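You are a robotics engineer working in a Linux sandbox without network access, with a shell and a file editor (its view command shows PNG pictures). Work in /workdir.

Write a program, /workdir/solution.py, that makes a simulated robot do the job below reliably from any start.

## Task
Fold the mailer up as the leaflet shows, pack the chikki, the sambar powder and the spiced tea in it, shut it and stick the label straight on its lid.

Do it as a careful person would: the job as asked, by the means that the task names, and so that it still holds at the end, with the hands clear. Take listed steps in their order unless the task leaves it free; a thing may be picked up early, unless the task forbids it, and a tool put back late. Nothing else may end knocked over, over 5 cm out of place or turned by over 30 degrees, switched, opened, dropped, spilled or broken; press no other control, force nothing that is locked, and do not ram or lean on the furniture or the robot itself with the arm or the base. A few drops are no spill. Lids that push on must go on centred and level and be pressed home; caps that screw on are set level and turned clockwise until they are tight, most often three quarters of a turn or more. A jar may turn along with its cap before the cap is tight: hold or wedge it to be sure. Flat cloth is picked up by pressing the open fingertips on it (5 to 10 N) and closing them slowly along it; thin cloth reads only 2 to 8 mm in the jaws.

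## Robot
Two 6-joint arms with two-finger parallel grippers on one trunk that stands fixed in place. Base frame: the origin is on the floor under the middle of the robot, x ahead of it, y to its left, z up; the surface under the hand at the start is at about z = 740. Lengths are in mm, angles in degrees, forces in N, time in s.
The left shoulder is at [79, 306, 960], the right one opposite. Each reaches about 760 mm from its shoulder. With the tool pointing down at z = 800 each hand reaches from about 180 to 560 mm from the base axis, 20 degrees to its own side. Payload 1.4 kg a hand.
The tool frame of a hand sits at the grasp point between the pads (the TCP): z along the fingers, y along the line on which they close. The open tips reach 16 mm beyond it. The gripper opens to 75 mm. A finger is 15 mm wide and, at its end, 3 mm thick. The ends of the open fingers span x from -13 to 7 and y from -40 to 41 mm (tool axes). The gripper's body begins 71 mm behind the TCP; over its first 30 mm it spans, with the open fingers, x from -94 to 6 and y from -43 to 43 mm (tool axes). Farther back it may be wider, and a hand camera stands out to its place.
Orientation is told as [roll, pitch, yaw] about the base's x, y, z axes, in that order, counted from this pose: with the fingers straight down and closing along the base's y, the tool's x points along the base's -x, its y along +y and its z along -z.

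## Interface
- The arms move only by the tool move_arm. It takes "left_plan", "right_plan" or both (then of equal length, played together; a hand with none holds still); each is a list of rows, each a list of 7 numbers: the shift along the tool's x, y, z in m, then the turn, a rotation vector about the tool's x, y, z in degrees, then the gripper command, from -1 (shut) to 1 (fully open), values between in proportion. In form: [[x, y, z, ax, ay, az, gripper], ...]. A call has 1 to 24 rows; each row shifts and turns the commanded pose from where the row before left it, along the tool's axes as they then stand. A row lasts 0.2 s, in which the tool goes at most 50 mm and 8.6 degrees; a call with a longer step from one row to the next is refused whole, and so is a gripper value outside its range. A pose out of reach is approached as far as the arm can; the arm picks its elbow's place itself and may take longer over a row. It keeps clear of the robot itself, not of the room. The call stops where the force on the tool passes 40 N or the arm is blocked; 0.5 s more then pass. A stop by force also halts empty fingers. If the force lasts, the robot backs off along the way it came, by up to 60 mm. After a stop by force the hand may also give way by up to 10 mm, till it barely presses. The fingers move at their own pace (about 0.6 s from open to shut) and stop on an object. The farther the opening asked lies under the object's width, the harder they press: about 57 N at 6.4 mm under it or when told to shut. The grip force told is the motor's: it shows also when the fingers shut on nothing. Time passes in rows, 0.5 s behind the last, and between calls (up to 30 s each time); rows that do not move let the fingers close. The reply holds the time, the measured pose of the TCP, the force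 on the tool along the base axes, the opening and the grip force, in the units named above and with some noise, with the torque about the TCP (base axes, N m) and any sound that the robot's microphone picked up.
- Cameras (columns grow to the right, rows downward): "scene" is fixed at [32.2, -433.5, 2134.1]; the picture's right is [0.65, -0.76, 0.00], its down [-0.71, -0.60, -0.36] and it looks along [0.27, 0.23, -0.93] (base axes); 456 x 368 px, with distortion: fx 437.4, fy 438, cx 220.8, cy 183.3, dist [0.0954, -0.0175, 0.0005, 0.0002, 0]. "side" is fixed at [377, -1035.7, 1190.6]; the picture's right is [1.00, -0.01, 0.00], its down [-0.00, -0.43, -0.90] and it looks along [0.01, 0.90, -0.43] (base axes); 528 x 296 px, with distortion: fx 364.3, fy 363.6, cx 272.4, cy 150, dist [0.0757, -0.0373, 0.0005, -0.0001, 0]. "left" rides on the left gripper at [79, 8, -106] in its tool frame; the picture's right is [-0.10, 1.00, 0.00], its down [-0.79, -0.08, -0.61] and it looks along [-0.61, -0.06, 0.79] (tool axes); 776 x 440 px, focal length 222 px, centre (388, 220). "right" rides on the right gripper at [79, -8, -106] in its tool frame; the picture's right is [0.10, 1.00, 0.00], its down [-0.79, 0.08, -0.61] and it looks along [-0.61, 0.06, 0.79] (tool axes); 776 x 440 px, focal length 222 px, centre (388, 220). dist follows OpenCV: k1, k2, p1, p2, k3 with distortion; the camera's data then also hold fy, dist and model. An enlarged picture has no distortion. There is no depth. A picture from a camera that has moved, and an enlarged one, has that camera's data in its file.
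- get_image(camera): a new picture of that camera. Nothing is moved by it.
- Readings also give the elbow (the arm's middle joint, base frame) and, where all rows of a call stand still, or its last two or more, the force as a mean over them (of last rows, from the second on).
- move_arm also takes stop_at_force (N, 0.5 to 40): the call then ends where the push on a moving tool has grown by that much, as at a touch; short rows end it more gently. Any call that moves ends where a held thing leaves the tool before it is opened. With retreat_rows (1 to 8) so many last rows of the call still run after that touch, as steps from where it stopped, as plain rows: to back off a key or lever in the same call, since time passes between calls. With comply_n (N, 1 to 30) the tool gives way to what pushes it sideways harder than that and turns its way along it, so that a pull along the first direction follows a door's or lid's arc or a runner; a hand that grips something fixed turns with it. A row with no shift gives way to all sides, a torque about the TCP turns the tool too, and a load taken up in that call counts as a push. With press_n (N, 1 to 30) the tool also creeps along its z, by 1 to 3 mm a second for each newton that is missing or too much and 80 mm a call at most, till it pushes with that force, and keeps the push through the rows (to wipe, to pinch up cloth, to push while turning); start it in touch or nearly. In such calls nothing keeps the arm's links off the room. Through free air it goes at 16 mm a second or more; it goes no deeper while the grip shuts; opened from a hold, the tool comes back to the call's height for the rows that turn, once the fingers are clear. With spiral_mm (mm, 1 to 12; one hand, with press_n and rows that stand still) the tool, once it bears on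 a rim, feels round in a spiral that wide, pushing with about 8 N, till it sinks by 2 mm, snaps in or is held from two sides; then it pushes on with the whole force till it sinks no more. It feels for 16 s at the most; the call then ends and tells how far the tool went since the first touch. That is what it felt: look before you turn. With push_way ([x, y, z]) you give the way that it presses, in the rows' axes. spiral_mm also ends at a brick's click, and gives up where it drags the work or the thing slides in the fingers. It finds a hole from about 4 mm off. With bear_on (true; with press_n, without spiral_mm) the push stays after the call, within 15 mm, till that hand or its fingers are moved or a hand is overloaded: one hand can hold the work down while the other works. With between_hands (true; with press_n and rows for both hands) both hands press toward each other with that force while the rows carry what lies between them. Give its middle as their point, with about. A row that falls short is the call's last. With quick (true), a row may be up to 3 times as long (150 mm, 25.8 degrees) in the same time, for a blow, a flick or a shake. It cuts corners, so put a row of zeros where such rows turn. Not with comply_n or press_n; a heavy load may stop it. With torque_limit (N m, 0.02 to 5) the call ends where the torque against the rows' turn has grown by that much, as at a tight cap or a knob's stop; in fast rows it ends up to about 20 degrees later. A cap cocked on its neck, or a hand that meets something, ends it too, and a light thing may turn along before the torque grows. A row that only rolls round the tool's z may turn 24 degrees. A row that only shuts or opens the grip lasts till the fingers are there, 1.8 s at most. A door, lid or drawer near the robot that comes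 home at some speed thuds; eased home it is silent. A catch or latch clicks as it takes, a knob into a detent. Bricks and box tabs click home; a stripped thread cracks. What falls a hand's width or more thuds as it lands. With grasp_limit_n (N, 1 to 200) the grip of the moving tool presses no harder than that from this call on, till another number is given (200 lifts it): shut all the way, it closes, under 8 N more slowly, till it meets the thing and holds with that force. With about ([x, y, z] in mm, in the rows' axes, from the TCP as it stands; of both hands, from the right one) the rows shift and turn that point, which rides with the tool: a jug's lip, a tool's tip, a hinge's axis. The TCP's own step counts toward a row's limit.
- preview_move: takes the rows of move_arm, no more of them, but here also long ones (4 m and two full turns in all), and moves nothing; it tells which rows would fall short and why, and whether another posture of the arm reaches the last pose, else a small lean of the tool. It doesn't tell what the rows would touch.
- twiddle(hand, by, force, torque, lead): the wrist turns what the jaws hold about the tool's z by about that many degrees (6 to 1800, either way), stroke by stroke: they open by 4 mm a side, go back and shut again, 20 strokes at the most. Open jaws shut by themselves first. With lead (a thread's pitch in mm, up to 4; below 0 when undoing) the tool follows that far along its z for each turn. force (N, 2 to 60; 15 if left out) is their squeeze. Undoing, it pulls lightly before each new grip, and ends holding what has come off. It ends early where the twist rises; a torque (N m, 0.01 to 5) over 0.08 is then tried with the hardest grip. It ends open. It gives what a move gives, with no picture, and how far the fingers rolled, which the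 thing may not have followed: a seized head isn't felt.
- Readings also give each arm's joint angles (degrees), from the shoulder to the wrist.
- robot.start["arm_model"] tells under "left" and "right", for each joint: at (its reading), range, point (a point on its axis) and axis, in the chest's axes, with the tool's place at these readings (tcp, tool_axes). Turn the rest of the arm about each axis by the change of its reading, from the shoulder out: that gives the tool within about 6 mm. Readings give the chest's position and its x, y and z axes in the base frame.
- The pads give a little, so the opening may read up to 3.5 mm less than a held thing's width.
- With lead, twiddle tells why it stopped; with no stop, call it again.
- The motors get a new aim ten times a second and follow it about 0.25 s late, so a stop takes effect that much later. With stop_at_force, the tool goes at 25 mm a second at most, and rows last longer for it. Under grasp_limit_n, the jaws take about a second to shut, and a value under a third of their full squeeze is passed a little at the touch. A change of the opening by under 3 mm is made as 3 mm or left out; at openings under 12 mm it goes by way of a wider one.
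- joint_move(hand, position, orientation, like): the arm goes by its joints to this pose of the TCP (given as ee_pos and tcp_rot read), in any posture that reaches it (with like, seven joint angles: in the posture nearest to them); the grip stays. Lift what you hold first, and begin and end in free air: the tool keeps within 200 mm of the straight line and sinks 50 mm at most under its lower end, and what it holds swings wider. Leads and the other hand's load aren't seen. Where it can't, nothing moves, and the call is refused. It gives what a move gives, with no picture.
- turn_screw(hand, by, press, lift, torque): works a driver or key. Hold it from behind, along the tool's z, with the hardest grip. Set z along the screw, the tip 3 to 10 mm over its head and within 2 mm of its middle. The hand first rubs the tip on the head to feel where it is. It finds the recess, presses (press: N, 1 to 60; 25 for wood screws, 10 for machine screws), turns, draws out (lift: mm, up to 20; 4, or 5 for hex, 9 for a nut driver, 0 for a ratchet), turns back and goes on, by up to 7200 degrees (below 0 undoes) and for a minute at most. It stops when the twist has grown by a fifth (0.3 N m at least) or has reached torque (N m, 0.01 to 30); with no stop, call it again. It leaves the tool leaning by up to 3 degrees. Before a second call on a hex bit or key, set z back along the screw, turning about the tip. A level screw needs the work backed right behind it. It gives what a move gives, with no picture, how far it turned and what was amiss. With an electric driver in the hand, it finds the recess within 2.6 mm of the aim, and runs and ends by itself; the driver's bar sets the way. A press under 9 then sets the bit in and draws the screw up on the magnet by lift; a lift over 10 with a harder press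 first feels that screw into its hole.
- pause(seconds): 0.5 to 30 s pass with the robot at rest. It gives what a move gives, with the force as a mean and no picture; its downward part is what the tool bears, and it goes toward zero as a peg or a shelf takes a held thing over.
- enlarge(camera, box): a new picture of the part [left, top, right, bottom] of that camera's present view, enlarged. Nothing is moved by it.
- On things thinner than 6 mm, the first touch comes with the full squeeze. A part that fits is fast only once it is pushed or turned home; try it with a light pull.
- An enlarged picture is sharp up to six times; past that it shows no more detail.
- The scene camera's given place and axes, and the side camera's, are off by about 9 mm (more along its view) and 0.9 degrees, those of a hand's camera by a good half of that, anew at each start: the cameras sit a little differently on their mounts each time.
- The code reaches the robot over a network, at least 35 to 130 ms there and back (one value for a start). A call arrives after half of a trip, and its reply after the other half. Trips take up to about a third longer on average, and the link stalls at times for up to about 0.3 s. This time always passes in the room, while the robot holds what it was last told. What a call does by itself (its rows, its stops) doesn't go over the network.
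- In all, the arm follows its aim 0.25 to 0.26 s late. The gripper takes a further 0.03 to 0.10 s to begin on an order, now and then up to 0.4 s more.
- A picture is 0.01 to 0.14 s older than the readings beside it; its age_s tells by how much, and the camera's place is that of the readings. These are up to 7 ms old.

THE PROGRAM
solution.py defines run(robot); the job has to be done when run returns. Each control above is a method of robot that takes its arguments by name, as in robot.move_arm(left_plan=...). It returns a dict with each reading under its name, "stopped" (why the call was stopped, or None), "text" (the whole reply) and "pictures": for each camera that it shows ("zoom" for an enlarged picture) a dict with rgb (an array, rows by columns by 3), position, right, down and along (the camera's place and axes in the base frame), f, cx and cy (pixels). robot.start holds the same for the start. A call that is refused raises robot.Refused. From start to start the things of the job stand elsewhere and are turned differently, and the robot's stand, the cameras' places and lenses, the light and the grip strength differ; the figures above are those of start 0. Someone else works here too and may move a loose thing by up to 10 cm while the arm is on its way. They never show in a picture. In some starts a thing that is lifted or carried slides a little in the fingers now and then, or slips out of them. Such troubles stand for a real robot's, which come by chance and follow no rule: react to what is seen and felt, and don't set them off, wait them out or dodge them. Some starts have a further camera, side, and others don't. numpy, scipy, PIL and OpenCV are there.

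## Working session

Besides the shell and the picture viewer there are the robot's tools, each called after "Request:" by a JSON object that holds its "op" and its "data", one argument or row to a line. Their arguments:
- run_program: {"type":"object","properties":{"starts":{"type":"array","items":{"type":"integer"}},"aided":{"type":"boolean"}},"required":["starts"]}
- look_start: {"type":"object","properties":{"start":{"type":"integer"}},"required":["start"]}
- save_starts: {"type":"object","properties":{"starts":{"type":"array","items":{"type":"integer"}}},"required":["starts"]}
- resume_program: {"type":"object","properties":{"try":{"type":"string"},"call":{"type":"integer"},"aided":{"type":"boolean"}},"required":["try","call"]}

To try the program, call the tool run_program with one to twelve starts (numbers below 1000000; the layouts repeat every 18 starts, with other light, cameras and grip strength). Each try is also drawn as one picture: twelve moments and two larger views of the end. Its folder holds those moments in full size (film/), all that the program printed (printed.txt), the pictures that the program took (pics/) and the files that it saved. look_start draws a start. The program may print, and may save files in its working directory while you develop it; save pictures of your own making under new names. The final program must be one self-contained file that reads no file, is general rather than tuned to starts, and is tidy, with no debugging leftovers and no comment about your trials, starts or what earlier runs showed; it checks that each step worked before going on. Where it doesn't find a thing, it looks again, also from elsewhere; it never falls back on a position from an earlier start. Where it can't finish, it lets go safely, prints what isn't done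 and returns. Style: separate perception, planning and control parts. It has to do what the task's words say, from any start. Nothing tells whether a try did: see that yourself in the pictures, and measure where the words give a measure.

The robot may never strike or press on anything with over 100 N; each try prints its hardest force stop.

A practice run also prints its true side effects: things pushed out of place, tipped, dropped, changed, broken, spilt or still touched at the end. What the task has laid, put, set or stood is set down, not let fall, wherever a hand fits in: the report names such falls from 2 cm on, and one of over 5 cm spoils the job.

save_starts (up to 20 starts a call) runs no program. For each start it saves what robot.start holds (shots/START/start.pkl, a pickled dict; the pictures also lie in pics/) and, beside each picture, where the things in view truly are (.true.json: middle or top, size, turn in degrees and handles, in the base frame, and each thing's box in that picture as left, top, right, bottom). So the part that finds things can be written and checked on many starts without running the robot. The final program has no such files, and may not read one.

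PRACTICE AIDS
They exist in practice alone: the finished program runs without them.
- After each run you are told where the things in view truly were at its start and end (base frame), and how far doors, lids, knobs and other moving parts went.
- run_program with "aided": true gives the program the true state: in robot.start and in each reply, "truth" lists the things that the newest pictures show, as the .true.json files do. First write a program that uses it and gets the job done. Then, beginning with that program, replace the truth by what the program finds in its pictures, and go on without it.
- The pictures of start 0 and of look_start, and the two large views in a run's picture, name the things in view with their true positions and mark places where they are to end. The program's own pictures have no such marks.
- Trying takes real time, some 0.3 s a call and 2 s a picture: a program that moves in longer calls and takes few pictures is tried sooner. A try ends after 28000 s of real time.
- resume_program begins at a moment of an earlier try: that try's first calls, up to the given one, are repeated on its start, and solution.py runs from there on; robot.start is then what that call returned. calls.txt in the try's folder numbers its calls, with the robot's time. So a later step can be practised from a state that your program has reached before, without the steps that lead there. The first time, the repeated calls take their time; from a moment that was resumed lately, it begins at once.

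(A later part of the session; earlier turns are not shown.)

```bash
cd /workdir; sed -n 1,215p dev/ops.py
```

```text
def moved(shift=6,turn=1.5,**k): B.loosen(shift,turn)
def expect(d):
    for k,(v,s) in d.items(): B.expect(k,v,s)
    fix()
class Track:
    def __init__(s,h): s.h,s.off=h,np.zeros(3)
    def __call__(s,*aims,tag=None,gain=0.8,**k):
        h=s.h; why=go(h,*[a.moved(s.off) for a in aims],**k)
        e=apply(inverse(M)@h.tcp,aims[-1].on)-aims[-1].place; s.off=(s.off-gain*e).clip(-30,30); s.e=e
        if tag is not None: P('#%d'%RB.n,tag,h.name[0],'err',e,'rot',turn_of((inverse(M)@h.tcp)[:3,:3]@aims[-1].rotation.T),'off',s.off,'F',h.force@M[:3,:3],'g%.1f'%h.gap,tr())
        return why
def shove(goal,N=3):
    G=inverse(M)@goal; A={};C={}
    for h in m.hands:
        s=-h.sign; e=1 if apply(G,(s*155,0,0))[1]<0 else -1
        C[h]=Aim((s*156,e*64,0),stance(90+90*h.sign,s*5),0,(0,0,16)); A[h]=C[h].moved((s*12,e*12,0))
        swing(h,A[h].moved((0,0,50)))
    both(*[[A[h].moved((0,0,8)),A[h].moved((0,0,0)),A[h].but(push=(0,0,-N))] for h in m.hands],step=10)
    n=int(np.linalg.norm(G[:3,3])/10+abs(turn_of(G[:3,:3])[2])/4)+1
    ways=[]
    for h in m.hands:
        w=[A[h]]+[C[h].into(blend(np.eye(4),G,i/n)) for i in range(n+1)]
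        d=[unit(b.place-a.place) for a,b in zip(w,w[1:])]; d.append(d[-1])
        ways.append([a.but(push=vec(0,0,-N)+0.5*N*e) for a,e in zip(w,d)])
    both(*ways)
    both(*[[w[-1].but(push=(0,0,0)).moved((0,0,3)),w[-1].but(push=(0,0,0)).moved((0,0,70))] for w in ways])
    B.assume([0,1,3],[*goal[:2,3],heading(goal[:,0])],[10,10,3]); fix(); look(L,'shoved')
def clamp(h,name,along,width,inset,flip,press=19,top=40,lim=14,hold=2,lat=6):
    p=PANELS[name]; parent=np.eye(4); span=width-inset
    R0=rot(p.axis*-3)@tool((0,0,-1),-p.out*flip); A0=p.crease+p.axis*along+p.out*inset+EZ*1.5
    def aim(th,g,cmd,force,dz=0,on=1,lat=0):
        a=Aim(A0,rot(p.axis*th)@R0,cmd,(0,flip*g/2,16)); o=vec(0,flip*g/2*on,16)
        return a.but(on=o,place=apply(a.tcp,o),push=-EZ*force-p.out*lat).moved((0,0,dz))
    g=min(span+7,75); tip=lambda s:apply(inverse(M)@h.tcp,(0,s*flip*h.gap/2,16)); gf=lambda:'g%.1f/%.0f'%(h.gap,m.reply[h.name+'_grip_force'])
    swing(h,aim(0,g,g,0,30)); look(h,'clamp',quiet=True); T=Track(h); T(aim(0,g,g,0,10),gain=0.7); T.off[2]=0
    T(aim(0,g,g,0,0),aim(0,g,g,6,0,0),aim(0,g,g,press,0,0.55),step=4,gain=0)
    c=span-14; o=['A%.1f,z%.1f'%((tip(1)-p.crease)@p.out,tip(1)[2])]
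    m.play({h:[aim(0,span,c,press,0,0.6).moved(T.off).into(M)]*6},grasp_limit_n=lim)
    o+=[gf(),'B%.1f,z%.1f'%((tip(-1)-p.crease)@p.out-width,tip(-1)[2])]; sp=h.gap
    why=go(h,aim(0,sp,c,press,0,0.8,lat=lat),*[aim(t,sp,c,press,lat=lat) for t in np.linspace(0,top,int(top/3)+2)[1:]],ok=True); o+=[gf(),tr()]
    wait(hold); r=0.5*(top-10)+9; gg=min(h.gap+10,75)
    go(h,aim(r,sp,c,press,lat=lat/2),aim(r,sp,gg,press*.7),aim(r,sp,gg,6),aim(r,sp,gg,0,8),aim(0,sp,gg,0,60),step=20,turn=6,ok=True,grasp_limit_n=200)
    P(short(name),h.name[0],*o); moved(); r=0.42*(top-7); expect({name:(r*0.7,7)})
    if name=='back': expect({'base':(r*0.7,8)})
    m.resync(h); look(h,'clamped')
def hold(h,x,y,N=17,lean=40,gap=75):
    s=-h.sign; a=Aim((x,y,3),stance(90-90*s,s*lean),gap,(7,0,16))
    swing(h,a.moved((0,0,30))); go(h,a.moved((0,0,10))); go(h,a.moved((0,0,0)),a.but(push=(0,0,-N)),step=4)
def unhold(h,up=40):
    a=here(h).but(push=(0,0,0)); go(h,a.moved((0,0,2)),a.moved((0,0,6)),a.moved(EZ*6-a.rotation[:,2]*up))
def crease_len(name): return {'front':190,'back':190,'lid':174,'flap':165}.get(name) or {'front ear':58,'back ear':58,'wing':106,'outer':120,'top':113,'inner':112}[name[0]]
def moment(th,L): return np.sign(th)*2.2*L*np.radians(min(abs(th),0.343*abs(th)+7))
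def pad_aim(name,along,width,Rt,flip,gaps,ang=None):
    """pad of finger on side -flip pushes the edge, then its tip the face"""
    p=PANELS[name]; parent=placed(p.parent,ang or ANG); Rp=parent[:3,:3].T@Rt; k=2.2*crease_len(name)*np.pi/180
    def at_(th,over,H=0,load=1,out=0,dz=0):
        gap=gaps(th) if callable(gaps) else gaps
        Bn=p.bend(th); d=Bn[:3,:3]@p.out; n=Bn[:3,2]; edge=apply(Bn,p.crease+p.axis*along+p.out*width-EZ*1.5)
        z=Rp[:,2]; z2=unit(z-p.axis*(z@p.axis))
        if z2@n<0: tip=edge+z*over/(z@z2); rad=width
        else: tip=edge-d*over; rad=width-over
        f=n*load*k*(0.343*th+7)/rad-d*H
        return Aim(tip+p.out*out+EZ*dz,Rp,gap,(5,-flip*gap/2,16),f).into(parent)
    return at_
def face(name,spot,way,flip,gap,ang,off=0):
    """fingertips at spot (flat blank), pointing along heading `way` in the panel's plane"""
    Rt=tool((cosd(way),sind(way),0),EZ*flip)
    return Aim((*spot,1.5+off),Rt,gap,(0,0,16)).into(placed(name,ang))
def wing_aim(s,spot):
    nm=('wing',s)
    def a(back,lid,fold,lam,gap=0,load=1,axial=4,out=0,off=0):
        ang={'back':back,'lid':lid,nm:fold}; way=90+s*(90+lam)
        r=face(nm,(s*spot[0]-out*cosd(way),spot[1]-out*sind(way)),way,s,gap,ang,off)
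        Bk=placed('back',ang)[:3,:3]; V=(moment(back,190)-moment(lid,174))/62.7+0.4
        return r.but(push=load*(V*Bk[:,2]-axial*Bk[:,1]))
    return a
def deep_hold(h,x,N=16,lean=22):
    s=-h.sign; Rt=stance(90-90*s,s*lean)
    def a(y,z,g,n=0): return Aim((x+s*z*sind(lean)/cosd(lean),y,3+z),Rt,g,(7,0,16),(0,0,-n))
    swing(h,a(-45,115,75)); go(h,a(-45,40,75),step=30); go(h,a(-50,8,75),a(-52,0,75,3),step=8)
    go(h,a(-57,0,30,3),a(-59,0,0,3),a(-59,0,0,3),a(-59,0,0,3),a(-59,0,0,N),step=15,tag='deep'); moved(); expect({'base':(0,1)}); return a
def deep_off(h):
    x=here(h).but(push=(0,0,0)); go(h,x,x.but(gap=25).moved((0,0,1)),x.but(gap=25).moved((0,0,3)),x.but(gap=25).moved(-x.rotation[:,2]*90),ok=True)
def push_front(top=146):
    hold(L,-20,85,17,40)
    Rt=stance(0,30,10); flip=1 if Rt[1,1]>0 else -1
    a=pad_aim('front',-15,62.3,Rt,flip,lambda t:np.interp(t,(45,100),(75,25))); th=ANG['front']; ov=62*sind(th)
    swing(R,a(th,ov,0,0,14,40)); moved(3,1); look(R,'front'); T=Track(R)
    T(a(th,ov,0,0,12,10)); T(a(th,ov,0,0,12,0),a(th,ov,0,0,12,0).but(push=(0,0,-2)),step=5,gain=0)
    T(a(th,ov,3,0,0,0).but(push=(0,3,-2)),a(th,ov,5,0.3),step=4,tag='edge',gain=0)
    H=lambda t:np.interp(t,(10,30,60,90),(6,4,1,0)); O=lambda t:np.interp(t,(50,90),(ov,18))
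    ts=[th,30,50,70,90,108,124,136,top,top]
    for t0,t1 in zip(ts,ts[1:]):
        T(*[a(t,O(t),H(t)) for t in np.linspace(t0,t1,5)[1:]],tag=t1,gain=0.6)
    expect({'front':(top,5),('front ear',1):(-25,10),('front ear',-1):(-25,10)}); look(R,'over'); wait(5); show(R)
    go(R,*[a(t,18,0,(t-90)/(top-90)).moved(T.off*(t-90)/(top-90)) for t in np.linspace(top,90,5)],a(80,18,0,0),a(80,18,0,0,0,50))
    expect({'front':(87,5),('front ear',1):(-12,8),('front ear',-1):(-12,8)}); unhold(L); look(R,'front done')
def raise_back(h,top=148):
    s=-h.sign; nm=('wing',s); a=wing_aim(s,(105,170)); o=other(h); fold=35
    def ready(lam):
        b,l,w=ANG['back'],ANG['lid'],ANG[nm]; Lid=placed('lid',ANG)
        return b,l,a(b,l,fold,lam,32,0).moved(-Lid[:3,2]*(fold-w)/5.5),Lid[:3,:3]@vec(s*cosd(lam),sind(lam),0)*55
    b,l,x,out=ready(10); swing(h,x.moved(out+EZ*10),keep=True); B.loosen(0,0,[0,1,4,3]+[1]*13); look(h,'wing'); b,l,x,out=ready(10); T=Track(h)
    T(x.moved(out*0.8)); T(x,tag='in'); T(*[a(b,l,fold,10,0,0)]*3,tag='shut',gain=0); st=dict(bias=0,now=(b,l,fold))
    def to(p,lam,load=1,gain=0.7,n=5):
        T(*[a(*q,lam,0,load) for q in np.linspace(st['now'],p,n)[1:]],gain=0); st['now']=p
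        x=a(*p,lam); got=inverse(M)@h.tcp; dphi=turn_of(got[:3,:3]@x.rotation.T)[0]; Bk=placed('back',{'back':p[0]}); Ld=placed('lid',{'back':p[0],'lid':p[1]})
        felt=p[0]+np.degrees((T.e-Ld[:3,2]*np.radians(dphi)*48)@Bk[:3,2]/62.7); phi=p[0]+p[1]+dphi
        expect({'back':(felt+st['bias'],8),'lid':(phi-felt-st['bias'],10),nm:(p[2],5),'base':(1,3),'front':(ANG['front'],3)}); moved(1.5,0.7)
        i,j=B.index('back'),B.index('lid'); B.observe(lambda:vec(B.values[i]+B.values[j]),vec(phi),3.0,[i,j])
        if look(o,str(np.round(p)),quiet=True)>0.45: st['bias']=ANG['back']-felt
        miss=p[0]-ANG['back']; T.off=T.off+gain*Bk[:3,2]*np.radians(miss)*62.7
        P('#%d'%RB.n,np.round(p),'felt %.0f phi %.0f seen %.0f %.0f'%(felt,phi,ANG['back'],ANG['lid']),'e',T.e,'off',T.off,'F',h.force@M[:3,:3],tr()); return miss
    for p in ((50,-8),(80,-15),(100,-20),(112,-25)): to((*p,fold),10)
    wait(2); T.off*=0.3; to((66,-13,fold),10,0.2,0); T.off*=0
    b,l=ANG['back']-2,ANG['lid']; T(*[a(b,l,fold,10,14,0)]*2,*[a(b,l,fold,t,14,0) for t in (15,20,26,32,32)],gain=0,tag='regrip'); T(*[a(b,l,fold,32,0,0)]*3,gain=0,tag='shut'); st['now']=(b,l,fold)
    for p in ((100,-32),(122,-44),(138,-51),(top,-55)): miss=to((*p,30),32)
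    for i in range(3):
        if abs(miss)<2: break
        miss=to((top,-55,30),32,n=4)
    zoom('side',(0,30,60),90); wait(5); off=T.off; end=(88,-29,5)
    go(h,*[a(*p[:3],32,0,p[3]).moved(off*p[3]) for p in np.linspace((top,-55,30,1),(*end,0),8)[1:]],tag='return')
    go(h,a(*end,32,30,0),a(*end,32,30,0),a(*end,32,30,0,out=50),tag='off',ok=True)
    moved(3,1); expect({'back':(end[0],6),'lid':(end[1],8),nm:(10,8)}); look(h,'passed')
def touching(a,n):
    """the same aim, with the closed fingertips' foremost point along n at the place"""
    d=n@a.rotation; b=hand_balls(a.gap)[:8]; w=np.exp(b@d/1.5); c=w@b/w.sum()
    return a.but(on=c+d*((b@d).max()+1.8-c@d))
def poke(name,spot,ang,force=0,off=0,side=1):
    """fingertips on a panel's outer (side 1) or inner face, pushing along its normal"""
    Fr=placed(name,{**ANG,**ang}); n=Fr[:3,2]*side
    return Aim(apply(Fr,(*spot,1.5-1.5*side))-n*off,FINGERS_DOWN,0,(0,0,14),n*force),n
def plan_pokes(h,pokes,tag='',rots=STANCES):
    """pokes: (name, spot, angles, force, off)"""
    made=[poke(*p) for p in pokes]
    aims=plan(h,[(a.moved(-n*4),rots,p[2],[p[0]],12) for (a,n),p in zip(made,pokes)],tag=tag)
    return [touching(a.but(rotation=b.rotation),n) for (a,n),b in zip(made,aims)]
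def ear_grip(name,psi,flip,ang,gap=0,r=39,z=34,out=0):
    p=PANELS[name]; s,e=p.out[0],np.sign(p.crease[1]); d=vec(-s*sind(psi),-e*cosd(psi),0)
    return Aim(vec(p.crease[0]+s*r,e*(59+z),1.5)-d*out,tool(d,EZ*flip),gap,(0,0,16)).into(placed(name,{**ANG,**ang}))
def best_of(h,options,tag='',arm=True):
    """options: {key: [(aim, angles, touched, working)]}"""
    keys=list(options); least=np.full(len(keys),9.0)
    for i,(a,an,t,w) in enumerate(options[keys[0]]):
        T=np.array([options[k][i][0].into(M).tcp for k in keys]); q,mar=h.errors.reading_for(T)
        e=np.min([mar/14,*room(h,{**ANG,**an},t,arm).eases(arm_balls(h.errors,q,a.gap),w).values()],0); least=np.minimum(least,e)
    k=keys[least.argmax()]; P('best',tag,h.name[0],k,'%.2f'%least.max(),*[score(h,a,{**ANG,**an},t,w,arm) for a,an,t,w in options[k]]); return k
def ear(h,name,top=146):
    w=PANELS[name].parent; w0=min(ANG[w],84); th=ANG[name]; tilt=8*(w=='back'); ts=np.linspace(th+12,top,7); rest=0.657*(top-10.6)
    def opts(psi,flip):
        first={name:th+12,w:ANG[w]+tilt*0}
        return [(ear_grip(name,psi,flip,first,20,out=o),{},[name],100) for o in (35,0)]+[(ear_grip(name,psi,flip,{name:t,w:w0},3),{name:t,w:w0},[name],100) for t in ts[1:]]
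    psi,flip=best_of(h,{(psi,flip):opts(psi,flip) for psi in range(-10,61,5) for flip in SIDES},short(name),False)
    s=-h.sign; steady(other(h),[(-s*140,y) for y in (-40,0,40)],[x[0] for x in opts(psi,flip)[::2]+opts(psi,flip)[-1:]])
    def start(out,gap=20):
        a=ear_grip(name,psi,flip,{name:ANG[name]+12},gap,out=out); b=ear_grip(name,psi,flip,{},gap,out=out); return a.moved(ear_grip(name,psi,flip,{}).place-ear_grip(name,psi,flip,{name:ANG[name]+12}).place)
    swing(h,start(50),keep=True); look(h,'ear',quiet=True); T=Track(h); T(start(35)); T(start(0),tag='at',step=20,gain=0.5)
    g=lambda t,gap=0,out=0:ear_grip(name,psi,flip,{name:t,w:w0},gap,out=out)
    T(*[start(0,0)]*3,gain=0,tag='shut')
    for a,b in ((ts[0],ts[2]),(ts[2],ts[4]),(ts[4],ts[6])): T(*[g(t) for t in np.linspace(a,b,9)[1:]],gain=0,tag=round(b),turn=7); P('   tq',m.reply[h.name+'_ft_torque'])
    lag=-turn_of((inverse(M)@h.tcp)[:3,:3]@g(top).rotation.T)@placed(w,{w:w0})[:3,:3]@PANELS[name].axis
    T(*[g(top+lag)]*6,gain=0,tag='lag %.1f'%lag); wait(4); show(h); P('   tq',m.reply[h.name+'_ft_torque'])
    T(*[g(t) for t in np.linspace(top,rest,9)[1:]],gain=0,turn=7,tag='back'); P('   tq',m.reply[h.name+'_ft_torque'])
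    go(h,g(rest,20),g(rest,20),g(rest,20),g(rest,20,50),ok=True); expect({name:(rest,8)}); moved(2,1); look(h,'ear done')
def steady(h,spots,sweep,N=17,angles=({},),z=3,touched=['table','base',('outer',1),('outer',-1)]):
    """press the blank down with hand h, clear of the other hand's aims"""
    o=other(h); swept=np.array([balls(o,a) for a in sweep])
    if h.aim.push.any():
        if arm_gap(h.balls(),swept)>18 and min(abs(here(h).place[0]-x) for x,y in spots)<20: return
        unhold(h)
    best=None; rots=M[:3,:3]@STANCES[STANCES[:,2,2]<-0.6]
    for x,y in spots:
        a=Aim((x,y,z+4),FINGERS_DOWN,0,(0,0,14)).into(M); e=9
        for i,an in enumerate(angles):
            q,ee=rate_stances(h.errors,a,rots,Room(M,{**ANG,**an},BLOCKS,swept if i==0 else None,touched),12); e=np.minimum(e,ee)
        v=np.minimum(e,1.5)-0.5*(1+rots[:,2,2])-0.1*(q[:,5]/100)**2
        if best is None or v.max()>best[0]: best=v.max(),(x,y),M[:3,:3].T@rots[v.argmax()]
    a=touching(Aim((*best[1],z),best[2],0),-EZ); P('steady',h.name[0],'%.2f'%best[0],best[1],desc(a.rotation))
    swing(h,a.moved(-a.rotation[:,2]*35))
    if z>10: look(h,'steady',quiet=True)
    T=Track(h); T(a.moved((0,0,8))); T(a,a.but(push=(0,0,-N)),step=4,gain=0,tag='steady' if z>10 else None)
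def strip(s,outer,rel,first=0): return {('outer',s):outer,('top',s):(rel-first)/2,('inner',s):(rel+first)/2}
def side_tool(s,lean,pitch,yaw=0): return rot(EZ*yaw)@rot(EY*s*lean)@rot(EX*pitch)@stance(-90)
def raise_side(h,s,hold=True):
    nm=('inner',s); names=[nm,('outer',s),('top',s),'table']; y=-s   # finger on tool side y*flip is the outer one
    def grip(ang,pitch,gap=0,out=0,y0=0):
        al=sum(ang.values()); Rt=side_tool(s,90-al,pitch)
        return Aim(apply(placed(nm,ang),(s*(217+out),y0,1.5)),Rt,gap,(0,0,16))
    def scoop(pitch,x,z=1,gap=30,lean=52):
        Rt=side_tool(s,lean,pitch); k=np.sign(Rt[0,1]*s); return Aim((s*x,0,z),Rt,gap,(0,k*(gap/2+3),16))
    way=[strip(s,12,28,14),strip(s,30,24,14),strip(s,60,20,14),strip(s,90,18,14)]
    def opts(pitch): return [(scoop(pitch,245,4),{},names,30),(scoop(pitch,220,4),{},names,30)]+[(grip(a,pitch,3),a,names,30) for a in way]
    pitch=best_of(h,{p:opts(p) for p in range(-20,25,5)},'raise',False)
    if hold: steady(other(h),[(-s*x,yy) for x in (10,40) for yy in (-15,15)],[o[0] for o in opts(pitch)[2:]]+[roll_aim(s,a,l,10) for a,l in ((150,25),(270,0))],angles=[{},strip(s,90,90)])
    swing(h,scoop(pitch,255,40),keep=True); look(h,'scoop'); T=Track(h); T(scoop(pitch,245,10)); T(scoop(pitch,242,2),gain=0.6)
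    T(scoop(pitch,228,1),scoop(pitch,218,2).but(push=(-s*1,0,0)),step=6,gain=0)
    a=grip(way[0],pitch); T(*[scoop(pitch,218,2).toward(a,t) for t in (.25,.5,.75,1,1,1)],gain=0,tag='shut')
    for a,b in zip(way,way[1:]):
        T(*[grip({k:a[k]+(b[k]-a[k])*t for k in a},pitch) for t in (.25,.5,.75,1)],gain=0.5,step=20)
    wait(3); show(h); end=strip(s,52,16,14)
    T(*[grip({k:b[k]+(end[k]-b[k])*t for k in a},pitch) for t in (.25,.5,.75,1)],gain=0,step=20)
    go(h,*[grip(end,pitch,25)]*3,grip(end,pitch,25,45),ok=True); expect({k:(v,7) for k,v in end.items()}); moved(2,1); look(h,'raised')
def roll_aim(s,alpha,lean,pitch,outer=90,d=42,gap=None,y0=-8,off=0):
    """the inner finger's tip on the inner wall at absolute angle alpha, the outer finger at the outer wall"""
    ang=strip(s,outer,alpha-outer); Fr=placed(('inner',s),ang); tip=apply(Fr,(s*(168.1+d),y0,-off)); Rt=side_tool(s,lean,pitch); k=-np.sign(Rt[0,1]*s)
    if gap is None:
        top=apply(placed(('outer',s),ang),(s*161.2,y0,0)); across=-k*Rt[:,1]
        gap=np.clip(max((top-tip)@across,(s*99.7-tip[0])/across[0])+np.interp(alpha,(170,200),(10,0)),0,70)
    back=np.interp(alpha,(150,210),(3.5,0))
    return Aim(tip,Rt,gap,(0,k*(gap/2+back),16))
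def roll_side(h,s):
    nm=('inner',s); names=[nm,('outer',s),('top',s)]; o0=ANG['outer',s]; a0=sum(ANG[k] for k in names)
    path=[(a0,38,o0,60),(110,35,70,60),(135,32,80,60),(160,27,87,60),(180,22,87,None),(200,14,87,None),(220,6,88,None),(240,0,89,None),(255,0,90,None),(270,0,90,None)]
    def opts(pitch): return [(roll_aim(s,a,l,pitch,o,gap=g),strip(s,o,a-o),names+[('front ear',s),('back ear',s)]*(a>170),80) for a,l,o,g in path]
    pitch=best_of(h,{p:opts(p) for p in range(-10,25,5)},'roll')
```

```bash
cd /workdir; sed -n 216,420p dev/ops.py; cat dev/t7.py dev/off.py
```

```text
    first=lambda off:roll_aim(s,sum(ANG[k] for k in names),38,pitch,ANG['outer',s],gap=60,off=off,d=46)
    swing(h,first(25),keep=True); look(h,'roll'); T=Track(h); T(first(12))
    for a,l,o,g in path[1:]:
        x=roll_aim(s,a,l,pitch,o,gap=g,d=46); ang=strip(s,o,a-o); n=placed(nm,ang)[:3,2]; f=n*moment((a-o)/2,112)/46
        x=x.but(push=f*(np.interp(a,(180,220),(1,0)),1,1)-EX*s*np.interp(a,(135,180,220),(0,1.5,0))-EZ*np.interp(a,(180,240),(0,3)))
        T(x,gain=0.5 if a<200 else vec(0,0,0.5),tag=a if a>170 else None,step=10,ok=True); sound()
        if a in(240,): zoom('side',(s*60,0,40),50)
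    T(*[x.but(gap=0,place=apply(x.tcp,(0,0,16)),on=(0,0,16))]*4,gain=0,tag='pinch',ok=True); sound(); zoom('side',(s*60,0,40),50); wait(2)
    x=here(h).but(push=(0,0,0)); go(h,*[x.but(gap=30)]*4,tag='open',ok=True); go(h,x.but(gap=30).moved(-x.rotation[:,2]*75),tag='up'); expect({k:(90,4) for k in names}); moved(2,1); look(h,'rolled')
def sound():
    for l in m.reply['text'].split('\n'):
        if 'click' in l or 'sound' in l.lower() or 'hear' in l: P('   SOUND',l[:200])
def ear_hold(h,name,sweep,N=14):
    w=PANELS[name].parent; o=other(h); swept=np.array([balls(o,a) for a in sweep]); w0=ANG[w]; th=min(ANG[name],86)
    if h.aim.push.any(): unhold(h); m.resync(h)
    g=lambda psi,flip,wa,gap,out=0:ear_grip(name,psi,flip,{w:wa,name:th},gap,r=37,z=36,out=out)
    best=None
    for psi in range(-30,50,5):
        for flip in SIDES:
            e=[]
            for wa,gap,out in ((w0,22,30),(w0,22,0),(90,3,0)):
                a=g(psi,flip,wa,gap,out); d=Room(M,{**ANG,w:wa},BLOCKS,swept if wa==90 else None,[name]).eases(balls(h,a),100); d['reach']=h.margin(a.into(M))/14; e.append(min((v,str(k)) for k,v in d.items()))
            v=min(min(e)[0],1.3)-abs(psi)/200
            if best is None or v>best[0]: best=v,psi,flip,e
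    _,psi,flip,e=best; P('ear hold',psi,flip,[('%.2f'%v,k) for v,k in e])
    swing(h,g(psi,flip,w0,22,50)); look(h,'ear hold'); w0=ANG[w]; th=ANG[name]; T=Track(h); T(g(psi,flip,w0,22,30)); T(g(psi,flip,w0,22,0),gain=0.5,tag='at'); T(*[g(psi,flip,w0,0)]*4,gain=0,tag='shut')
    T(*[g(psi,flip,wa,0).but(push=(0,0,-n)) for wa,n in zip(np.linspace(w0,91,6),np.linspace(3,N,6))],gain=0,tag='upright'); expect({w:(90,2)})
def wall_aim(s,gap,dz=0,N=0,pitch=15,y=-12,lean=0): 
    Rt=side_tool(s,lean,pitch); return Aim(vec(s*94.8,y,40)-Rt[:,2]*dz,Rt,gap,(0,0,16),(0,0,-N))
def wall_hold(h,s,N=12,**k):
    swing(h,wall_aim(s,32,50,**k),keep=True); T=Track(h); T(wall_aim(s,32,32,**k)); T(wall_aim(s,32,0,**k),gain=0.5); T(*[wall_aim(s,0,**k)]*4,wall_aim(s,0,0,N,**k),gain=0,tag='wall held')
def let_go(h,gap=25,back=60):
    x=here(h).but(push=(0,0,0)); go(h,x,*[x.but(gap=gap)]*3,x.but(gap=gap).moved(-x.rotation[:,2]*back),ok=True)
def eases_of(h,aims,rm,working):
    q,mar=h.errors.reading_for(np.array([a.into(M).tcp for a in aims]))
    return np.min([mar/14,*rm.eases(arm_balls(h.errors,q,aims[0].gap),working).values()],0)
def pinch_hold(h,sweep,angles,N=12):
    o=other(h); swept=np.array([balls(o,a) for a in sweep]); s=-h.sign; C=[]
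    walls=['front',('outer',s),('top',s),('inner',s),('front ear',s),('back ear',s)]
    if EXTRA.get('held')==h.name and arm_gap(h.balls(),swept)>15 and min(room(h,{**ANG,**an},walls+['base','table'],False).gap(h.balls()) for an in angles)>6: return
    if EXTRA.get('held'): let_go(L if EXTRA['held']=='left' else R); EXTRA['held']=None
    for flip in SIDES:
        for t in range(-45,46,15):
            C+=[face('front',(s*x,-100),90+t,flip,0,ANG) for x in (30,55,70)]+[face(('outer',s),(s*139,y),90+s*90+t,flip,0,ANG,3.4) for y in (-35,-15,10)]
    e=np.min([eases_of(h,[a.but(gap=12) for a in C],Room(M,{**ANG,**an},BLOCKS,swept if i==0 else None,walls),40) for i,an in enumerate(angles)],0)
    e=np.minimum(e,eases_of(h,[a.but(gap=30).moved(-a.rotation[:,2]*30) for a in C],room(h,None,walls,False),40))
    v=np.minimum(e,1.4)-0.5*(1+np.array([a.rotation[2,2] for a in C])); a=C[v.argmax()]; P('pinch hold',h.name[0],'%.2f'%e[v.argmax()],a.place,desc(a.rotation))
    g=lambda gap,out=0:a.but(gap=gap).moved(-a.rotation[:,2]*out)
    swing(h,g(30,50)); T=Track(h); T(g(30,32)); T(g(30),gain=0.5); T(*[g(0)]*4,g(0).but(push=(0,0,-N)),gain=0); EXTRA['held']=h.name
def bend(h,name,spots,ways,top,hold,lids=(-25,-10,5),leave=None):
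    th=ANG[name]; l00=ANG['lid']; rest=max(0.65*(top-39) if name=='flap' else 0.62*(top-10.6),th); ts=np.linspace(0,1,7)
    def g(k,l,t,gap=0,out=0):
        spot,way,flip=k[:3]; return face(name,vec(*spot)-out*vec(cosd(way),sind(way)),way,flip,gap,{**ANG,'lid':l,name:t})
    last=lambda k:leave-14 if leave else np.clip(l00,k[4]-10,k[4]+10)
    def path(k): return [(l00,th)]+[(np.interp(t,(0,.35,1),(l00,k[3],k[4])),th+(top-th)*t) for t in ts[1:]]
    def opts(k): return [(g(k,l00,th,34,42),{},[name],100)]+[(g(k,l,t,3),{'lid':l,name:t},[name],100) for l,t in path(k)]+[(g(k,last(k),rest,34,38),{'lid':last(k),name:rest},[name],100)]
    O={(sp,w,f,a,b):None for sp in spots for w in ways for f in SIDES for a in lids for b in lids}
    keys=list(O); oo=[opts(k) for k in keys]; least=np.full(len(keys),1.3)
    for i in range(len(oo[0])):
        groups={}
        for j,o in enumerate(oo): groups.setdefault(tuple(o[i][1].values()),[]).append(j)
        for js in groups.values(): least[js]=np.minimum(least[js],eases_of(h,[oo[j][i][0] for j in js],room(h,{**ANG,**oo[js[0]][i][1]},[name],False),100))
    j=(least-np.array([abs(k[3]-l00)+abs(k[4]-k[3]) for k in keys])/200).argmax(); k=keys[j]; P('bend',short(name),h.name[0],k,*[score(h,a,{**ANG,**an},t,w,False) for a,an,t,w in oo[j]])
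    if least[j]<0.1: raise Halt('no grip')
    top_hold(other(h),[o[0] for o in oo[j][::2]+oo[j][-2:]],[o[1] for o in oo[j][1::3]])
    swing(h,g(k,l00,th,34,42),keep=True); look(h,'bend',quiet=True); th,l00=ANG[name],ANG['lid']; T=Track(h); T(g(k,l00,th,34,35)); T(g(k,l00,th,34),step=20,gain=0.5); T(*[g(k,l00,th)]*3,gain=0)
    if h.gap<1: raise Halt('missed')
    p=path(k)
    for i in (0,2,4): T(*[g(k,*x) for a,b in zip(p[i:i+2],p[i+1:i+3]) for x in np.linspace(a,b,5)[1:]],gain=0.3,turn=7)
    wait(hold); show(h)
    le=leave or last(k); T(*[g(k,*x) for x in np.linspace((k[4],top),(le,rest),9)[1:]],gain=0,turn=7)
    if leave: wait(3); le-=14; T(g(k,le,rest),gain=0)
    go(h,*[g(k,le,rest,34)]*3,g(k,le,rest,34,40),ok=True); expect({name:(rest,8),'lid':(le,5)}); moved(2,1); look(h,'bent')
def seat(h,s):
    a=touching(Aim((s*94.8,-15,66),side_tool(s,0,10),0),-EZ); swing(h,a.moved((0,0,40))); look(h,'seat'); T=Track(h); T(a.moved((0,0,10))); T(a,a.but(push=(0,0,-12)),step=4,gain=0,tag='seated'); sound(); unhold(h); show(h)

def walls(s): return ['front',('outer',s),('top',s),('inner',s),('front ear',s),('back ear',s)]
def top_hold(h,sweep,angles,N=14):
    s=-h.sign; steady(h,[(s*94.8,y) for y in (-40,-15)],sweep,N,angles,66,walls(s))
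def tracks(Ts,ways,gain=0.5,tag=None,**k):
    why=both(*[[a.moved(T.off) for a in w] for T,w in zip(Ts,ways)],**k)
    for T,w in zip(Ts,ways): T.e=apply(inverse(M)@T.h.tcp,w[-1].on)-w[-1].place; T.off=(T.off-gain*T.e).clip(-30,30)
    if tag is not None: P('#%d'%RB.n,tag,*[x for T in Ts for x in (T.h.name[0],'e',T.e,'F',T.h.force@M[:3,:3])],tr())
    if why: raise Halt(why)
def wings_in(end=53):
    l0=ANG['lid']; rest={s:ANG['wing',s] for s in SIDES}; l1=max(l0,0)
    def pk(s,l,w,off=0):
        nm=('wing',s); f=2.2*106*np.radians(max(w-rest[s],0))/38
        return (nm,(s*125,200),{'lid':l,nm:w},f,off)
    steps=lambda s:[pk(s,l0,rest[s],15),pk(s,l1,94),pk(s,25,94),pk(s,end,92)]
    rots={}
    for h in m.hands:
        s=-h.sign; e=9
        for p in steps(s):
            a,n=poke(*p); q,ee=rate_stances(h.errors,a.moved(-n*4).into(M),M[:3,:3]@STANCES,room(h,{**ANG,**p[2]},[p[0]],False),12); e=np.minimum(e,ee)
        v=np.minimum(e,1.2)-0.7*(1-STANCES[:,0,2]*-s)-0.1*(q[:,5]/100)**2; rots[h]=STANCES[v.argmax()]; P('wings in',h.name[0],'%.2f'%e[v.argmax()],desc(rots[h]))
    def aim(h,*p,drag=0):
        a,n=poke(*pk(-h.sign,*p)); a=touching(a.but(rotation=rots[h]),n); arm=a.place-vec(a.place[0],59,64.5)
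        return a.but(push=a.push+cross(EX,arm)/(arm@arm)*drag/2)
    for h in m.hands:
        if h.aim.push.any(): unhold(h)
    for h in m.hands: swing(h,aim(h,l0,rest[-h.sign],25),keep=True); look(h,'wing',quiet=True)
    l0=ANG['lid']; rest={s:ANG['wing',s] for s in SIDES}; Ts=[Track(h) for h in m.hands]
    tracks(Ts,[[aim(h,l0,rest[-h.sign],8)] for h in m.hands],0.8)
    tracks(Ts,[[aim(h,l0+(l1-l0)*t,rest[-h.sign]+(95-rest[-h.sign])*t) for t in np.linspace(0,1,5)] for h in m.hands],0.7,'pressed',step=6)
    for a,b in ((l1,15),(15,35),(35,end)):
        tracks(Ts,[[aim(h,l,95 if l<40 else 92,drag=moment(l,174)+20) for l in np.linspace(a,b,5)[1:]] for h in m.hands],0.6,b,step=6)
    wait(3); zoom('side',(0,0,90),70)
    both(*[[aim(h,end,88).but(push=(0,0,0)).moved(T.off*0),aim(h,end,88,40).but(push=(0,0,0)).moved((0,0,20))] for h,T in zip(m.hands,Ts)])
    expect({'lid':(end-6,8),('wing',1):(88,1),('wing',-1):(88,1)}); moved(4,1.5); look(R,'wings in')
def drag_box(h,goal):
    s=-h.sign; wall_hold(h,s,1); a=wall_aim(s,0,0,1); G=inverse(M)@goal; T=Track(h)
    T(*[a.into(blend(np.eye(4),G,t)) for t in np.linspace(0,1,5)[1:]],step=15); T(a.into(G),tag='dragged'); let_go(h,30)
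    B.assume([0,1,3],[*goal[:2,3],heading(goal[:,0])],[6,6,2]); fix(); look(h,'dragged')
def pack(h,name,x,lean):
    t=TRUE[name]; size=np.array(t['size']); C=inverse(M)@pose((*t['centre'][:2],M[2,3]),rot(EZ*t['yaw'])); i=[j for j,b in enumerate(BLOCKS) if np.linalg.norm(b.frame[:2,3]-t['centre'][:2])<5][0]; BLOCKS.pop(i); wide=size[1]
    def grip(k,gap,up=0): return Aim((0,0,7+up),rot(EY*k[0])@rot(EZ*k[1])@FINGERS_DOWN,gap)
    def slot(k): return turned(vec(x+np.sign(lean)*wide/2,0,4),EY*lean)@pose((x,4,4),rot(EZ*k[2]))
    O={k:[(grip(k,72,u).into(C),{},['table'],30) for u in (0,40)]+[(grip(k,wide+5).into(slot(k)).moved((0,0,u)),{},['table','base']+walls(1)+walls(-1),75) for u in (0,85)] for k in itertools.product((0,-10,10,-20,20,-30,30),(0,180),(90,-90))}
    k=best_of(h,O,name,False); Mi=M.copy(); at=lambda a:a.into(inverse(M)@Mi@C)
    swing(h,at(grip(k,72,50))); T=Track(h); T(at(grip(k,72,25))); T(at(grip(k,72)),step=15,gain=0.5); f0=h.force.copy()
    T(*[at(grip(k,0))]*6,gain=0,grasp_limit_n=28,tag='gripped'); m.play({h:[h.aim.moved((0,0,z)) for z in (10,30,60,100)]+[h.aim.moved((0,0,100))]*3}); show(h,'lifted')
    put=lambda gap,up=0:grip(k,gap).into(slot(k)).moved((0,0,up))
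    swing(h,put(0,100),load=apply(inverse(grip(k,0).tcp),[size*(a,b,0) for a in np.linspace(-.5,.5,7) for b in (-.5,0,.5)])); look(h,'carry'); T=Track(h); T(put(0,70)); T(put(0,28),step=20); T(put(0,0 if lean else 3),step=8,gain=0,tag='down',ok=True)
    g=h.gap+6; T(*[put(g,0 if lean else 3)]*4,gain=0,tag='open',ok=True); a=put(g,3); T(a.moved(-a.rotation[:,2]*15),gain=0,step=8); go(h,put(g-10,0).moved(-a.rotation[:,2]*60),put(g-10,0).moved(-a.rotation[:,2]*100),grasp_limit_n=200); moved(2,1); look(h,'packed'); P(TRUE[name])
def flap_force(F,r): return 6.3*np.clip(min(F-ANG['flap'],0.35*F+25),0,None)/r
def fold_flap(h,top=118,r=44):
    s=-h.sign; spot=(s*35,236.6+r)
    def pokes():
        l0,f0=ANG['lid'],ANG['flap']
        return [('flap',spot,{'lid':l,'flap':f},0.8*flap_force(f,r),off) for l,f,off in ((l0,f0,22),(l0,f0,0),(5,f0+3,0),(28,f0+8,0),(29,20,0),(29,50,0),(29,80,0),(27,100,0),(24,top,0))]+[('flap',spot,{'lid':l,'flap':f},0,off) for l,f,off in ((18,85,0),(14,55,5),(14,55,30))]
    ps=pokes(); made=[poke(*p) for p in ps]; aims=plan(h,[(a.moved(-n*4),STANCES,p[2],[p[0]],12) for (a,n),p in zip(made,ps)],arm=False,tag='flap')
    top_hold(other(h),aims[::2],[p[2] for p in ps[3::3]])
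    way=lambda:[touching(a.but(rotation=b.rotation),n) for (a,n),b in zip([poke(*p) for p in pokes()],aims)]
    swing(h,way()[0],keep=True); look(h,'flap',quiet=True); w=way(); T=Track(h); T(w[0])
    for a,p in list(zip(w,ps))[1:9]: T(a,gain=0.5,step=12,tag=list(p[2].values()))
    T(w[8],tag='again'); zoom('side',(0,0,110),70); wait(3); show(h)
    go(h,w[8].moved(T.off),w[9].moved(T.off/2),*w[10:],step=20); expect({'lid':(12,6),'flap':(0.65*(top-39),8)}); moved(2,1); look(h,'flap folded')
def wing_clip(s,l,w,F,off=0,up=0,gap=68,tilt=60):
    Rt=rot(EY*s*tilt)@stance(-90); k=np.sign(Rt[2,1]); ang={'back':90,'lid':l,'flap':F,('wing',s):w}; Fl=placed('flap',ang)
    crease,tip=apply(Fl,[(0,236.6,-0.5),(0,293,-0.5)]); y=crease[1]-np.interp(l,(0,20,30,45),(30,20,6,1))
    z=max(np.interp(y+d,(tip[1],crease[1]),(tip[2],crease[2])) for d in (-7,7))-gap*sind(tilt)+up
    Wg=placed(('wing',s),ang); n=Wg[:3,2]; p0=apply(Wg,(s*87,177,0)); x=p0[0]-((y-p0[1])*n[1]+(z-p0[2])*n[2]+7*abs(n[1]))/n[0]
    return Aim((x+s*off,y,z),Rt,gap,(0,-k*gap/2,16),n*4.0*max(w-ANG['wing',s],0)/34*(l<36))
def wings_in(end=52):
    A=lambda h,l,w=None,**k:wing_clip(-h.sign,l,w or ANG['wing',-h.sign],ANG['flap'],**k)
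    for h in m.hands:
        if h.aim.push.any(): unhold(h)
    for h in m.hands:
        P(*[score(h,a,{**ANG,'lid':l,('wing',1):90,('wing',-1):90},['flap','lid',('wing',-h.sign)],30,False) for l in (0,20,35,end) for a in [A(h,l,93)]])
        swing(h,A(h,ANG['lid'],off=35,up=12),keep=True); look(h,'wing',quiet=True)
    l0=ANG['lid']; Ts=[Track(h) for h in m.hands]
    tracks(Ts,[[A(h,l0,off=8,up=7)] for h in m.hands],0.8)
    tracks(Ts,[[A(h,l0,w,up=5) for w in np.linspace(ANG['wing',-h.sign],97,5)] for h in m.hands],0.7,'pressed',step=6)
    for a,b in ((l0,12),(12,32),(32,end)):
        tracks(Ts,[[A(h,l,np.interp(l,(30,40),(97,90))) for l in np.linspace(a,b,5)[1:]] for h in m.hands],0.6,b,step=6)
    wait(3); zoom('side',(0,0,90),70)
    both(*[[A(h,end,90,up=8),A(h,end,90,up=25,off=15),A(h,end,90,up=45,off=60)] for h in m.hands])
    expect({'lid':(end-10,8),('wing',1):(88,1),('wing',-1):(88,1)}); moved(4,1.5); look(R,'wings in')
def flap_clip(l,F,r,x=0,tau=15,cam=0,lift=0,wide=0):
    ang={'back':90,'lid':l,'flap':F}; Rt=rot(EX*tau)@stance(cam); k=np.sign(Rt[1,1]); across=k*Rt[:,1]
    p=apply(placed('flap',ang),(x,236.6+r,0)); Ld=placed('lid',ang); n=Ld[:3,2]; gap=((apply(Ld,(0,180,0))-p)@n)/(across@n)
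    gap=np.clip(gap+wide,0,75); f=6.3*max(F-ANG['flap'],0)/r
    return Aim(p+EZ*lift-across*wide/2,Rt,gap,(0,-k*gap/2,16),placed('flap',ang)[:3,2]*f*0.9)
def tuck(h):
    s=-h.sign; F0=ANG['flap']; path=[(46,F0+6,30),(52,85,36),(55,100,40),(58,116,40),(62,114,39),(68,109,36)]
    O={(cam,tau,x):[(flap_clip(l,F,r,x,tau,cam).but(push=(0,0,0)),{'lid':l,'flap':F},['flap','lid','front'],25) for l,F,r in path] for cam in (0,180) for tau in (10,15,20) for x in (-s*15,)}
    cam,tau,x=best_of(h,O,'tuck',False); A=lambda l,F,r,**k:flap_clip(l,F,r,x,tau,cam,**k)
    steady(other(h),[(-s*95.5,y) for y in (0,)],[o[0] for o in O[cam,tau,x][::2]],16,[{'lid':l} for l in (ANG['lid'],68,90)],66,walls(-s))
    l0=min(ANG['lid'],46); first=lambda lift:A(min(ANG['lid'],46),ANG['flap'],26,lift=lift,wide=10).but(push=(0,0,0))
    swing(h,first(30),keep=True); look(h,'tuck'); T=Track(h); T(first(12)); last=(min(ANG['lid'],46),ANG['flap'],26)
    for p in path:
        T(*[A(*q) for q in np.linspace(last,p,4)[1:]],step=5,gain=0.6,tag=p); last=p
        if p[0]==58: T(A(*p),gain=0.6,tag='again'); zoom('side',(0,-30,90),50)
    a=A(*last); k=np.sign(a.rotation[1,1]); top=apply(a.tcp,(0,k*a.gap/2,16)); d=(top-vec(0,59,64.2))@placed('lid',{'back':90,'lid':last[0]})[:3,1]; P('along',d); zoom('side',(0,-30,90),50)
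    def press(l,along,N): return Aim(apply(placed('lid',{'back':90,'lid':l}),(x,121.7+along,0)),a.rotation,75,(0,k*37.5,16),(0,0,-N))
    T.off[:2]*=0.3; T(press(last[0],d,2),gain=0,tag='free'); T(press(80,85,3),gain=0.5,tag=80); T(press(90,90,4),press(90,90,9),gain=0,step=4,tag='home'); sound(); wait(4); show(h); zoom('side',(0,-30,70),50)
    go(h,press(90,90,0),press(90,90,0).moved((0,0,70))); unhold(other(h)); expect({'lid':(86,6),'flap':(90,3)}); look(h,'shut'); wait(10); zoom('side',(0,0,70),60); show(h)
def wing_press(s,l,N=0,off=0,down=0,tilt=66,ahead=8,lead=-15):
    Ld=placed('lid',{'back':90,'lid':l}); Rt=rot(Ld[:3,1]*-s*5)@rot(EX*(0.8*l+lead))@rot(EY*s*tilt)@stance(-90)
    a=touching(Aim(apply(Ld,(s*(88.5+off),121.7+85,1.5+ahead)),Rt,0),-s*EX); a=a.but(on=a.on*(0,1,1)+(-0.5,0,0))
    arm=85*Ld[:3,1]; M_=np.interp(l,(0,5,50),(0,200,400))*(N>0)
    return a.but(push=-s*EX*N+Ld[:3,2]*M_/85/2-Ld[:3,1]*down)
def wings_in(end=52,N=9):
    A=lambda h,l,*a,**k:wing_press(-h.sign,l,*a,**k)
    for h in m.hands:
        if h.aim.push.any(): unhold(h)
    for h in m.hands:
        P(*[score(h,a,{**ANG,'lid':l,('wing',1):90,('wing',-1):90},['flap','lid',('wing',-h.sign)],30,False) for l in (0,20,35,end) for a in [A(h,l)]])
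        swing(h,A(h,ANG['lid'],off=45),keep=True); look(h,'wing',quiet=True)
    l0=ANG['lid']; Ts=[Track(h) for h in m.hands]
    tracks(Ts,[[A(h,l0,off=16)] for h in m.hands],0.8)
    tracks(Ts,[[A(h,l0,off=7),A(h,l0,2,4),A(h,l0,N*0.6)] for h in m.hands],0.5,'touch',step=5)
    tracks(Ts,[[A(h,l0,N),A(h,l0,N,down=1.5)] for h in m.hands],0.3,'pressed',step=5)
    for a,b in ((l0,14),(14,32),(32,end)):
        tracks(Ts,[[A(h,l,N,down=np.interp(l,(20,50),(1.5,0.5))) for l in np.linspace(a,b,5)[1:]] for h in m.hands],0.5,b,step=5)
    wait(3); zoom('side',(0,0,90),70)
    for T in Ts: T.off*=0.3
    tracks(Ts,[[A(h,end-4,N*0.6),A(h,end-6,0,0),A(h,end-6,0,40)] for h in m.hands],0,'off')
    expect({'lid':(end-12,12),('wing',1):(88,1),('wing',-1):(88,1)}); moved(4,1.5); look(R,'wings in')
    if TANG['wing',1]<80: raise Halt('wings')
exec(open('/workdir/dev/off.py').read()); exec(open('/workdir/dev/ops.py').read())
LOGF=sys.stdout
n,st,_=pickle.load(open('/workdir/runs/057_start10/state_323.pkl','rb')); restore(st); BLOCKS[:]=[]
print({short(k):round(v) for k,v in ANG.items()}); print({k:(v.get('mass'),v['size']) for k,v in TRUE.items() if 'size' in v and 'mailer ' not in k})
def grip(name,k,ang,gap=3,out=0):
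    spot,way,flip=k; return face(name,vec(*spot)-out*vec(cosd(way),sind(way)),way,flip,gap,{**ANG,**ang})
def best(h,name,keys,path):
    least=np.full(len(keys),1.5); 
    for ang,gap,out in path:
        live=np.flatnonzero(least>0)
        if not len(live): return 'none'
        least[live]=np.minimum(least[live],eases_of(h,[grip(name,keys[j],ang,gap,out) for j in live],room(h,{**ANG,**ang},[name],False),100))
    j=least.argmax(); return '%.2f %s'%(least[j],keys[j]) if least[j]>0 else 'none'
if __name__=='__main__':
  for x,y,yaw in [(x,y,yaw) for x in (300,350,400) for y in (0,100) for yaw in (-120,-90,-60)]:
    at(x,y,yaw); o=[]
    for h in (L,R):
        s=-h.sign; keys=[((s*xx,272),-90-s*p,f) for xx in (0,40,62) for p in range(0,91,10) for f in SIDES]
        for l0 in (-22,0):
            path=[({'lid':l0,'flap':-10},30,35)]+[({'lid':l,'flap':f},3,0) for l,f in ((l0,-10),(-22,20),(-30,50),(-35,80),(-40,110),(-45,135))]
            o.append(best(h,'flap',keys,path))
    print(x,y,yaw,'|'.join(o))
import glob,os,sys,time,json
os.chdir('/workdir/viz')
for f in sorted(glob.glob('/workdir/parts/*.py'))+['/workdir/dev/h.py']: exec(open(f).read())
from PIL import Image
START=pickle.load(open('/workdir/shots/10/start.pkl','rb')); setup(START)
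def at(x,y,yaw): B.values[[0,1,3]]=x,y,yaw; fix()
def mg(h,a): return round(h.margin(a.into(M)))
def qq(h,a): return h.errors.reading_for(a.into(M).tcp)[0].round()
def loadpic(f):
    p=json.load(open(f[:-4]+'.json')); p['rgb']=np.array(Image.open(f).convert('RGB')); return p
def sheet(ims,cols=2,w=900):
    ims=[cv2.resize(i,(w,w*440//776),interpolation=cv2.INTER_AREA) for i in ims]; ims+=[ims[0]*0]*(-len(ims)%cols)
    Image.fromarray(np.vstack([np.hstack(ims[i:i+cols]) for i in range(0,len(ims),cols)])).save('/workdir/viz/m.png')
```

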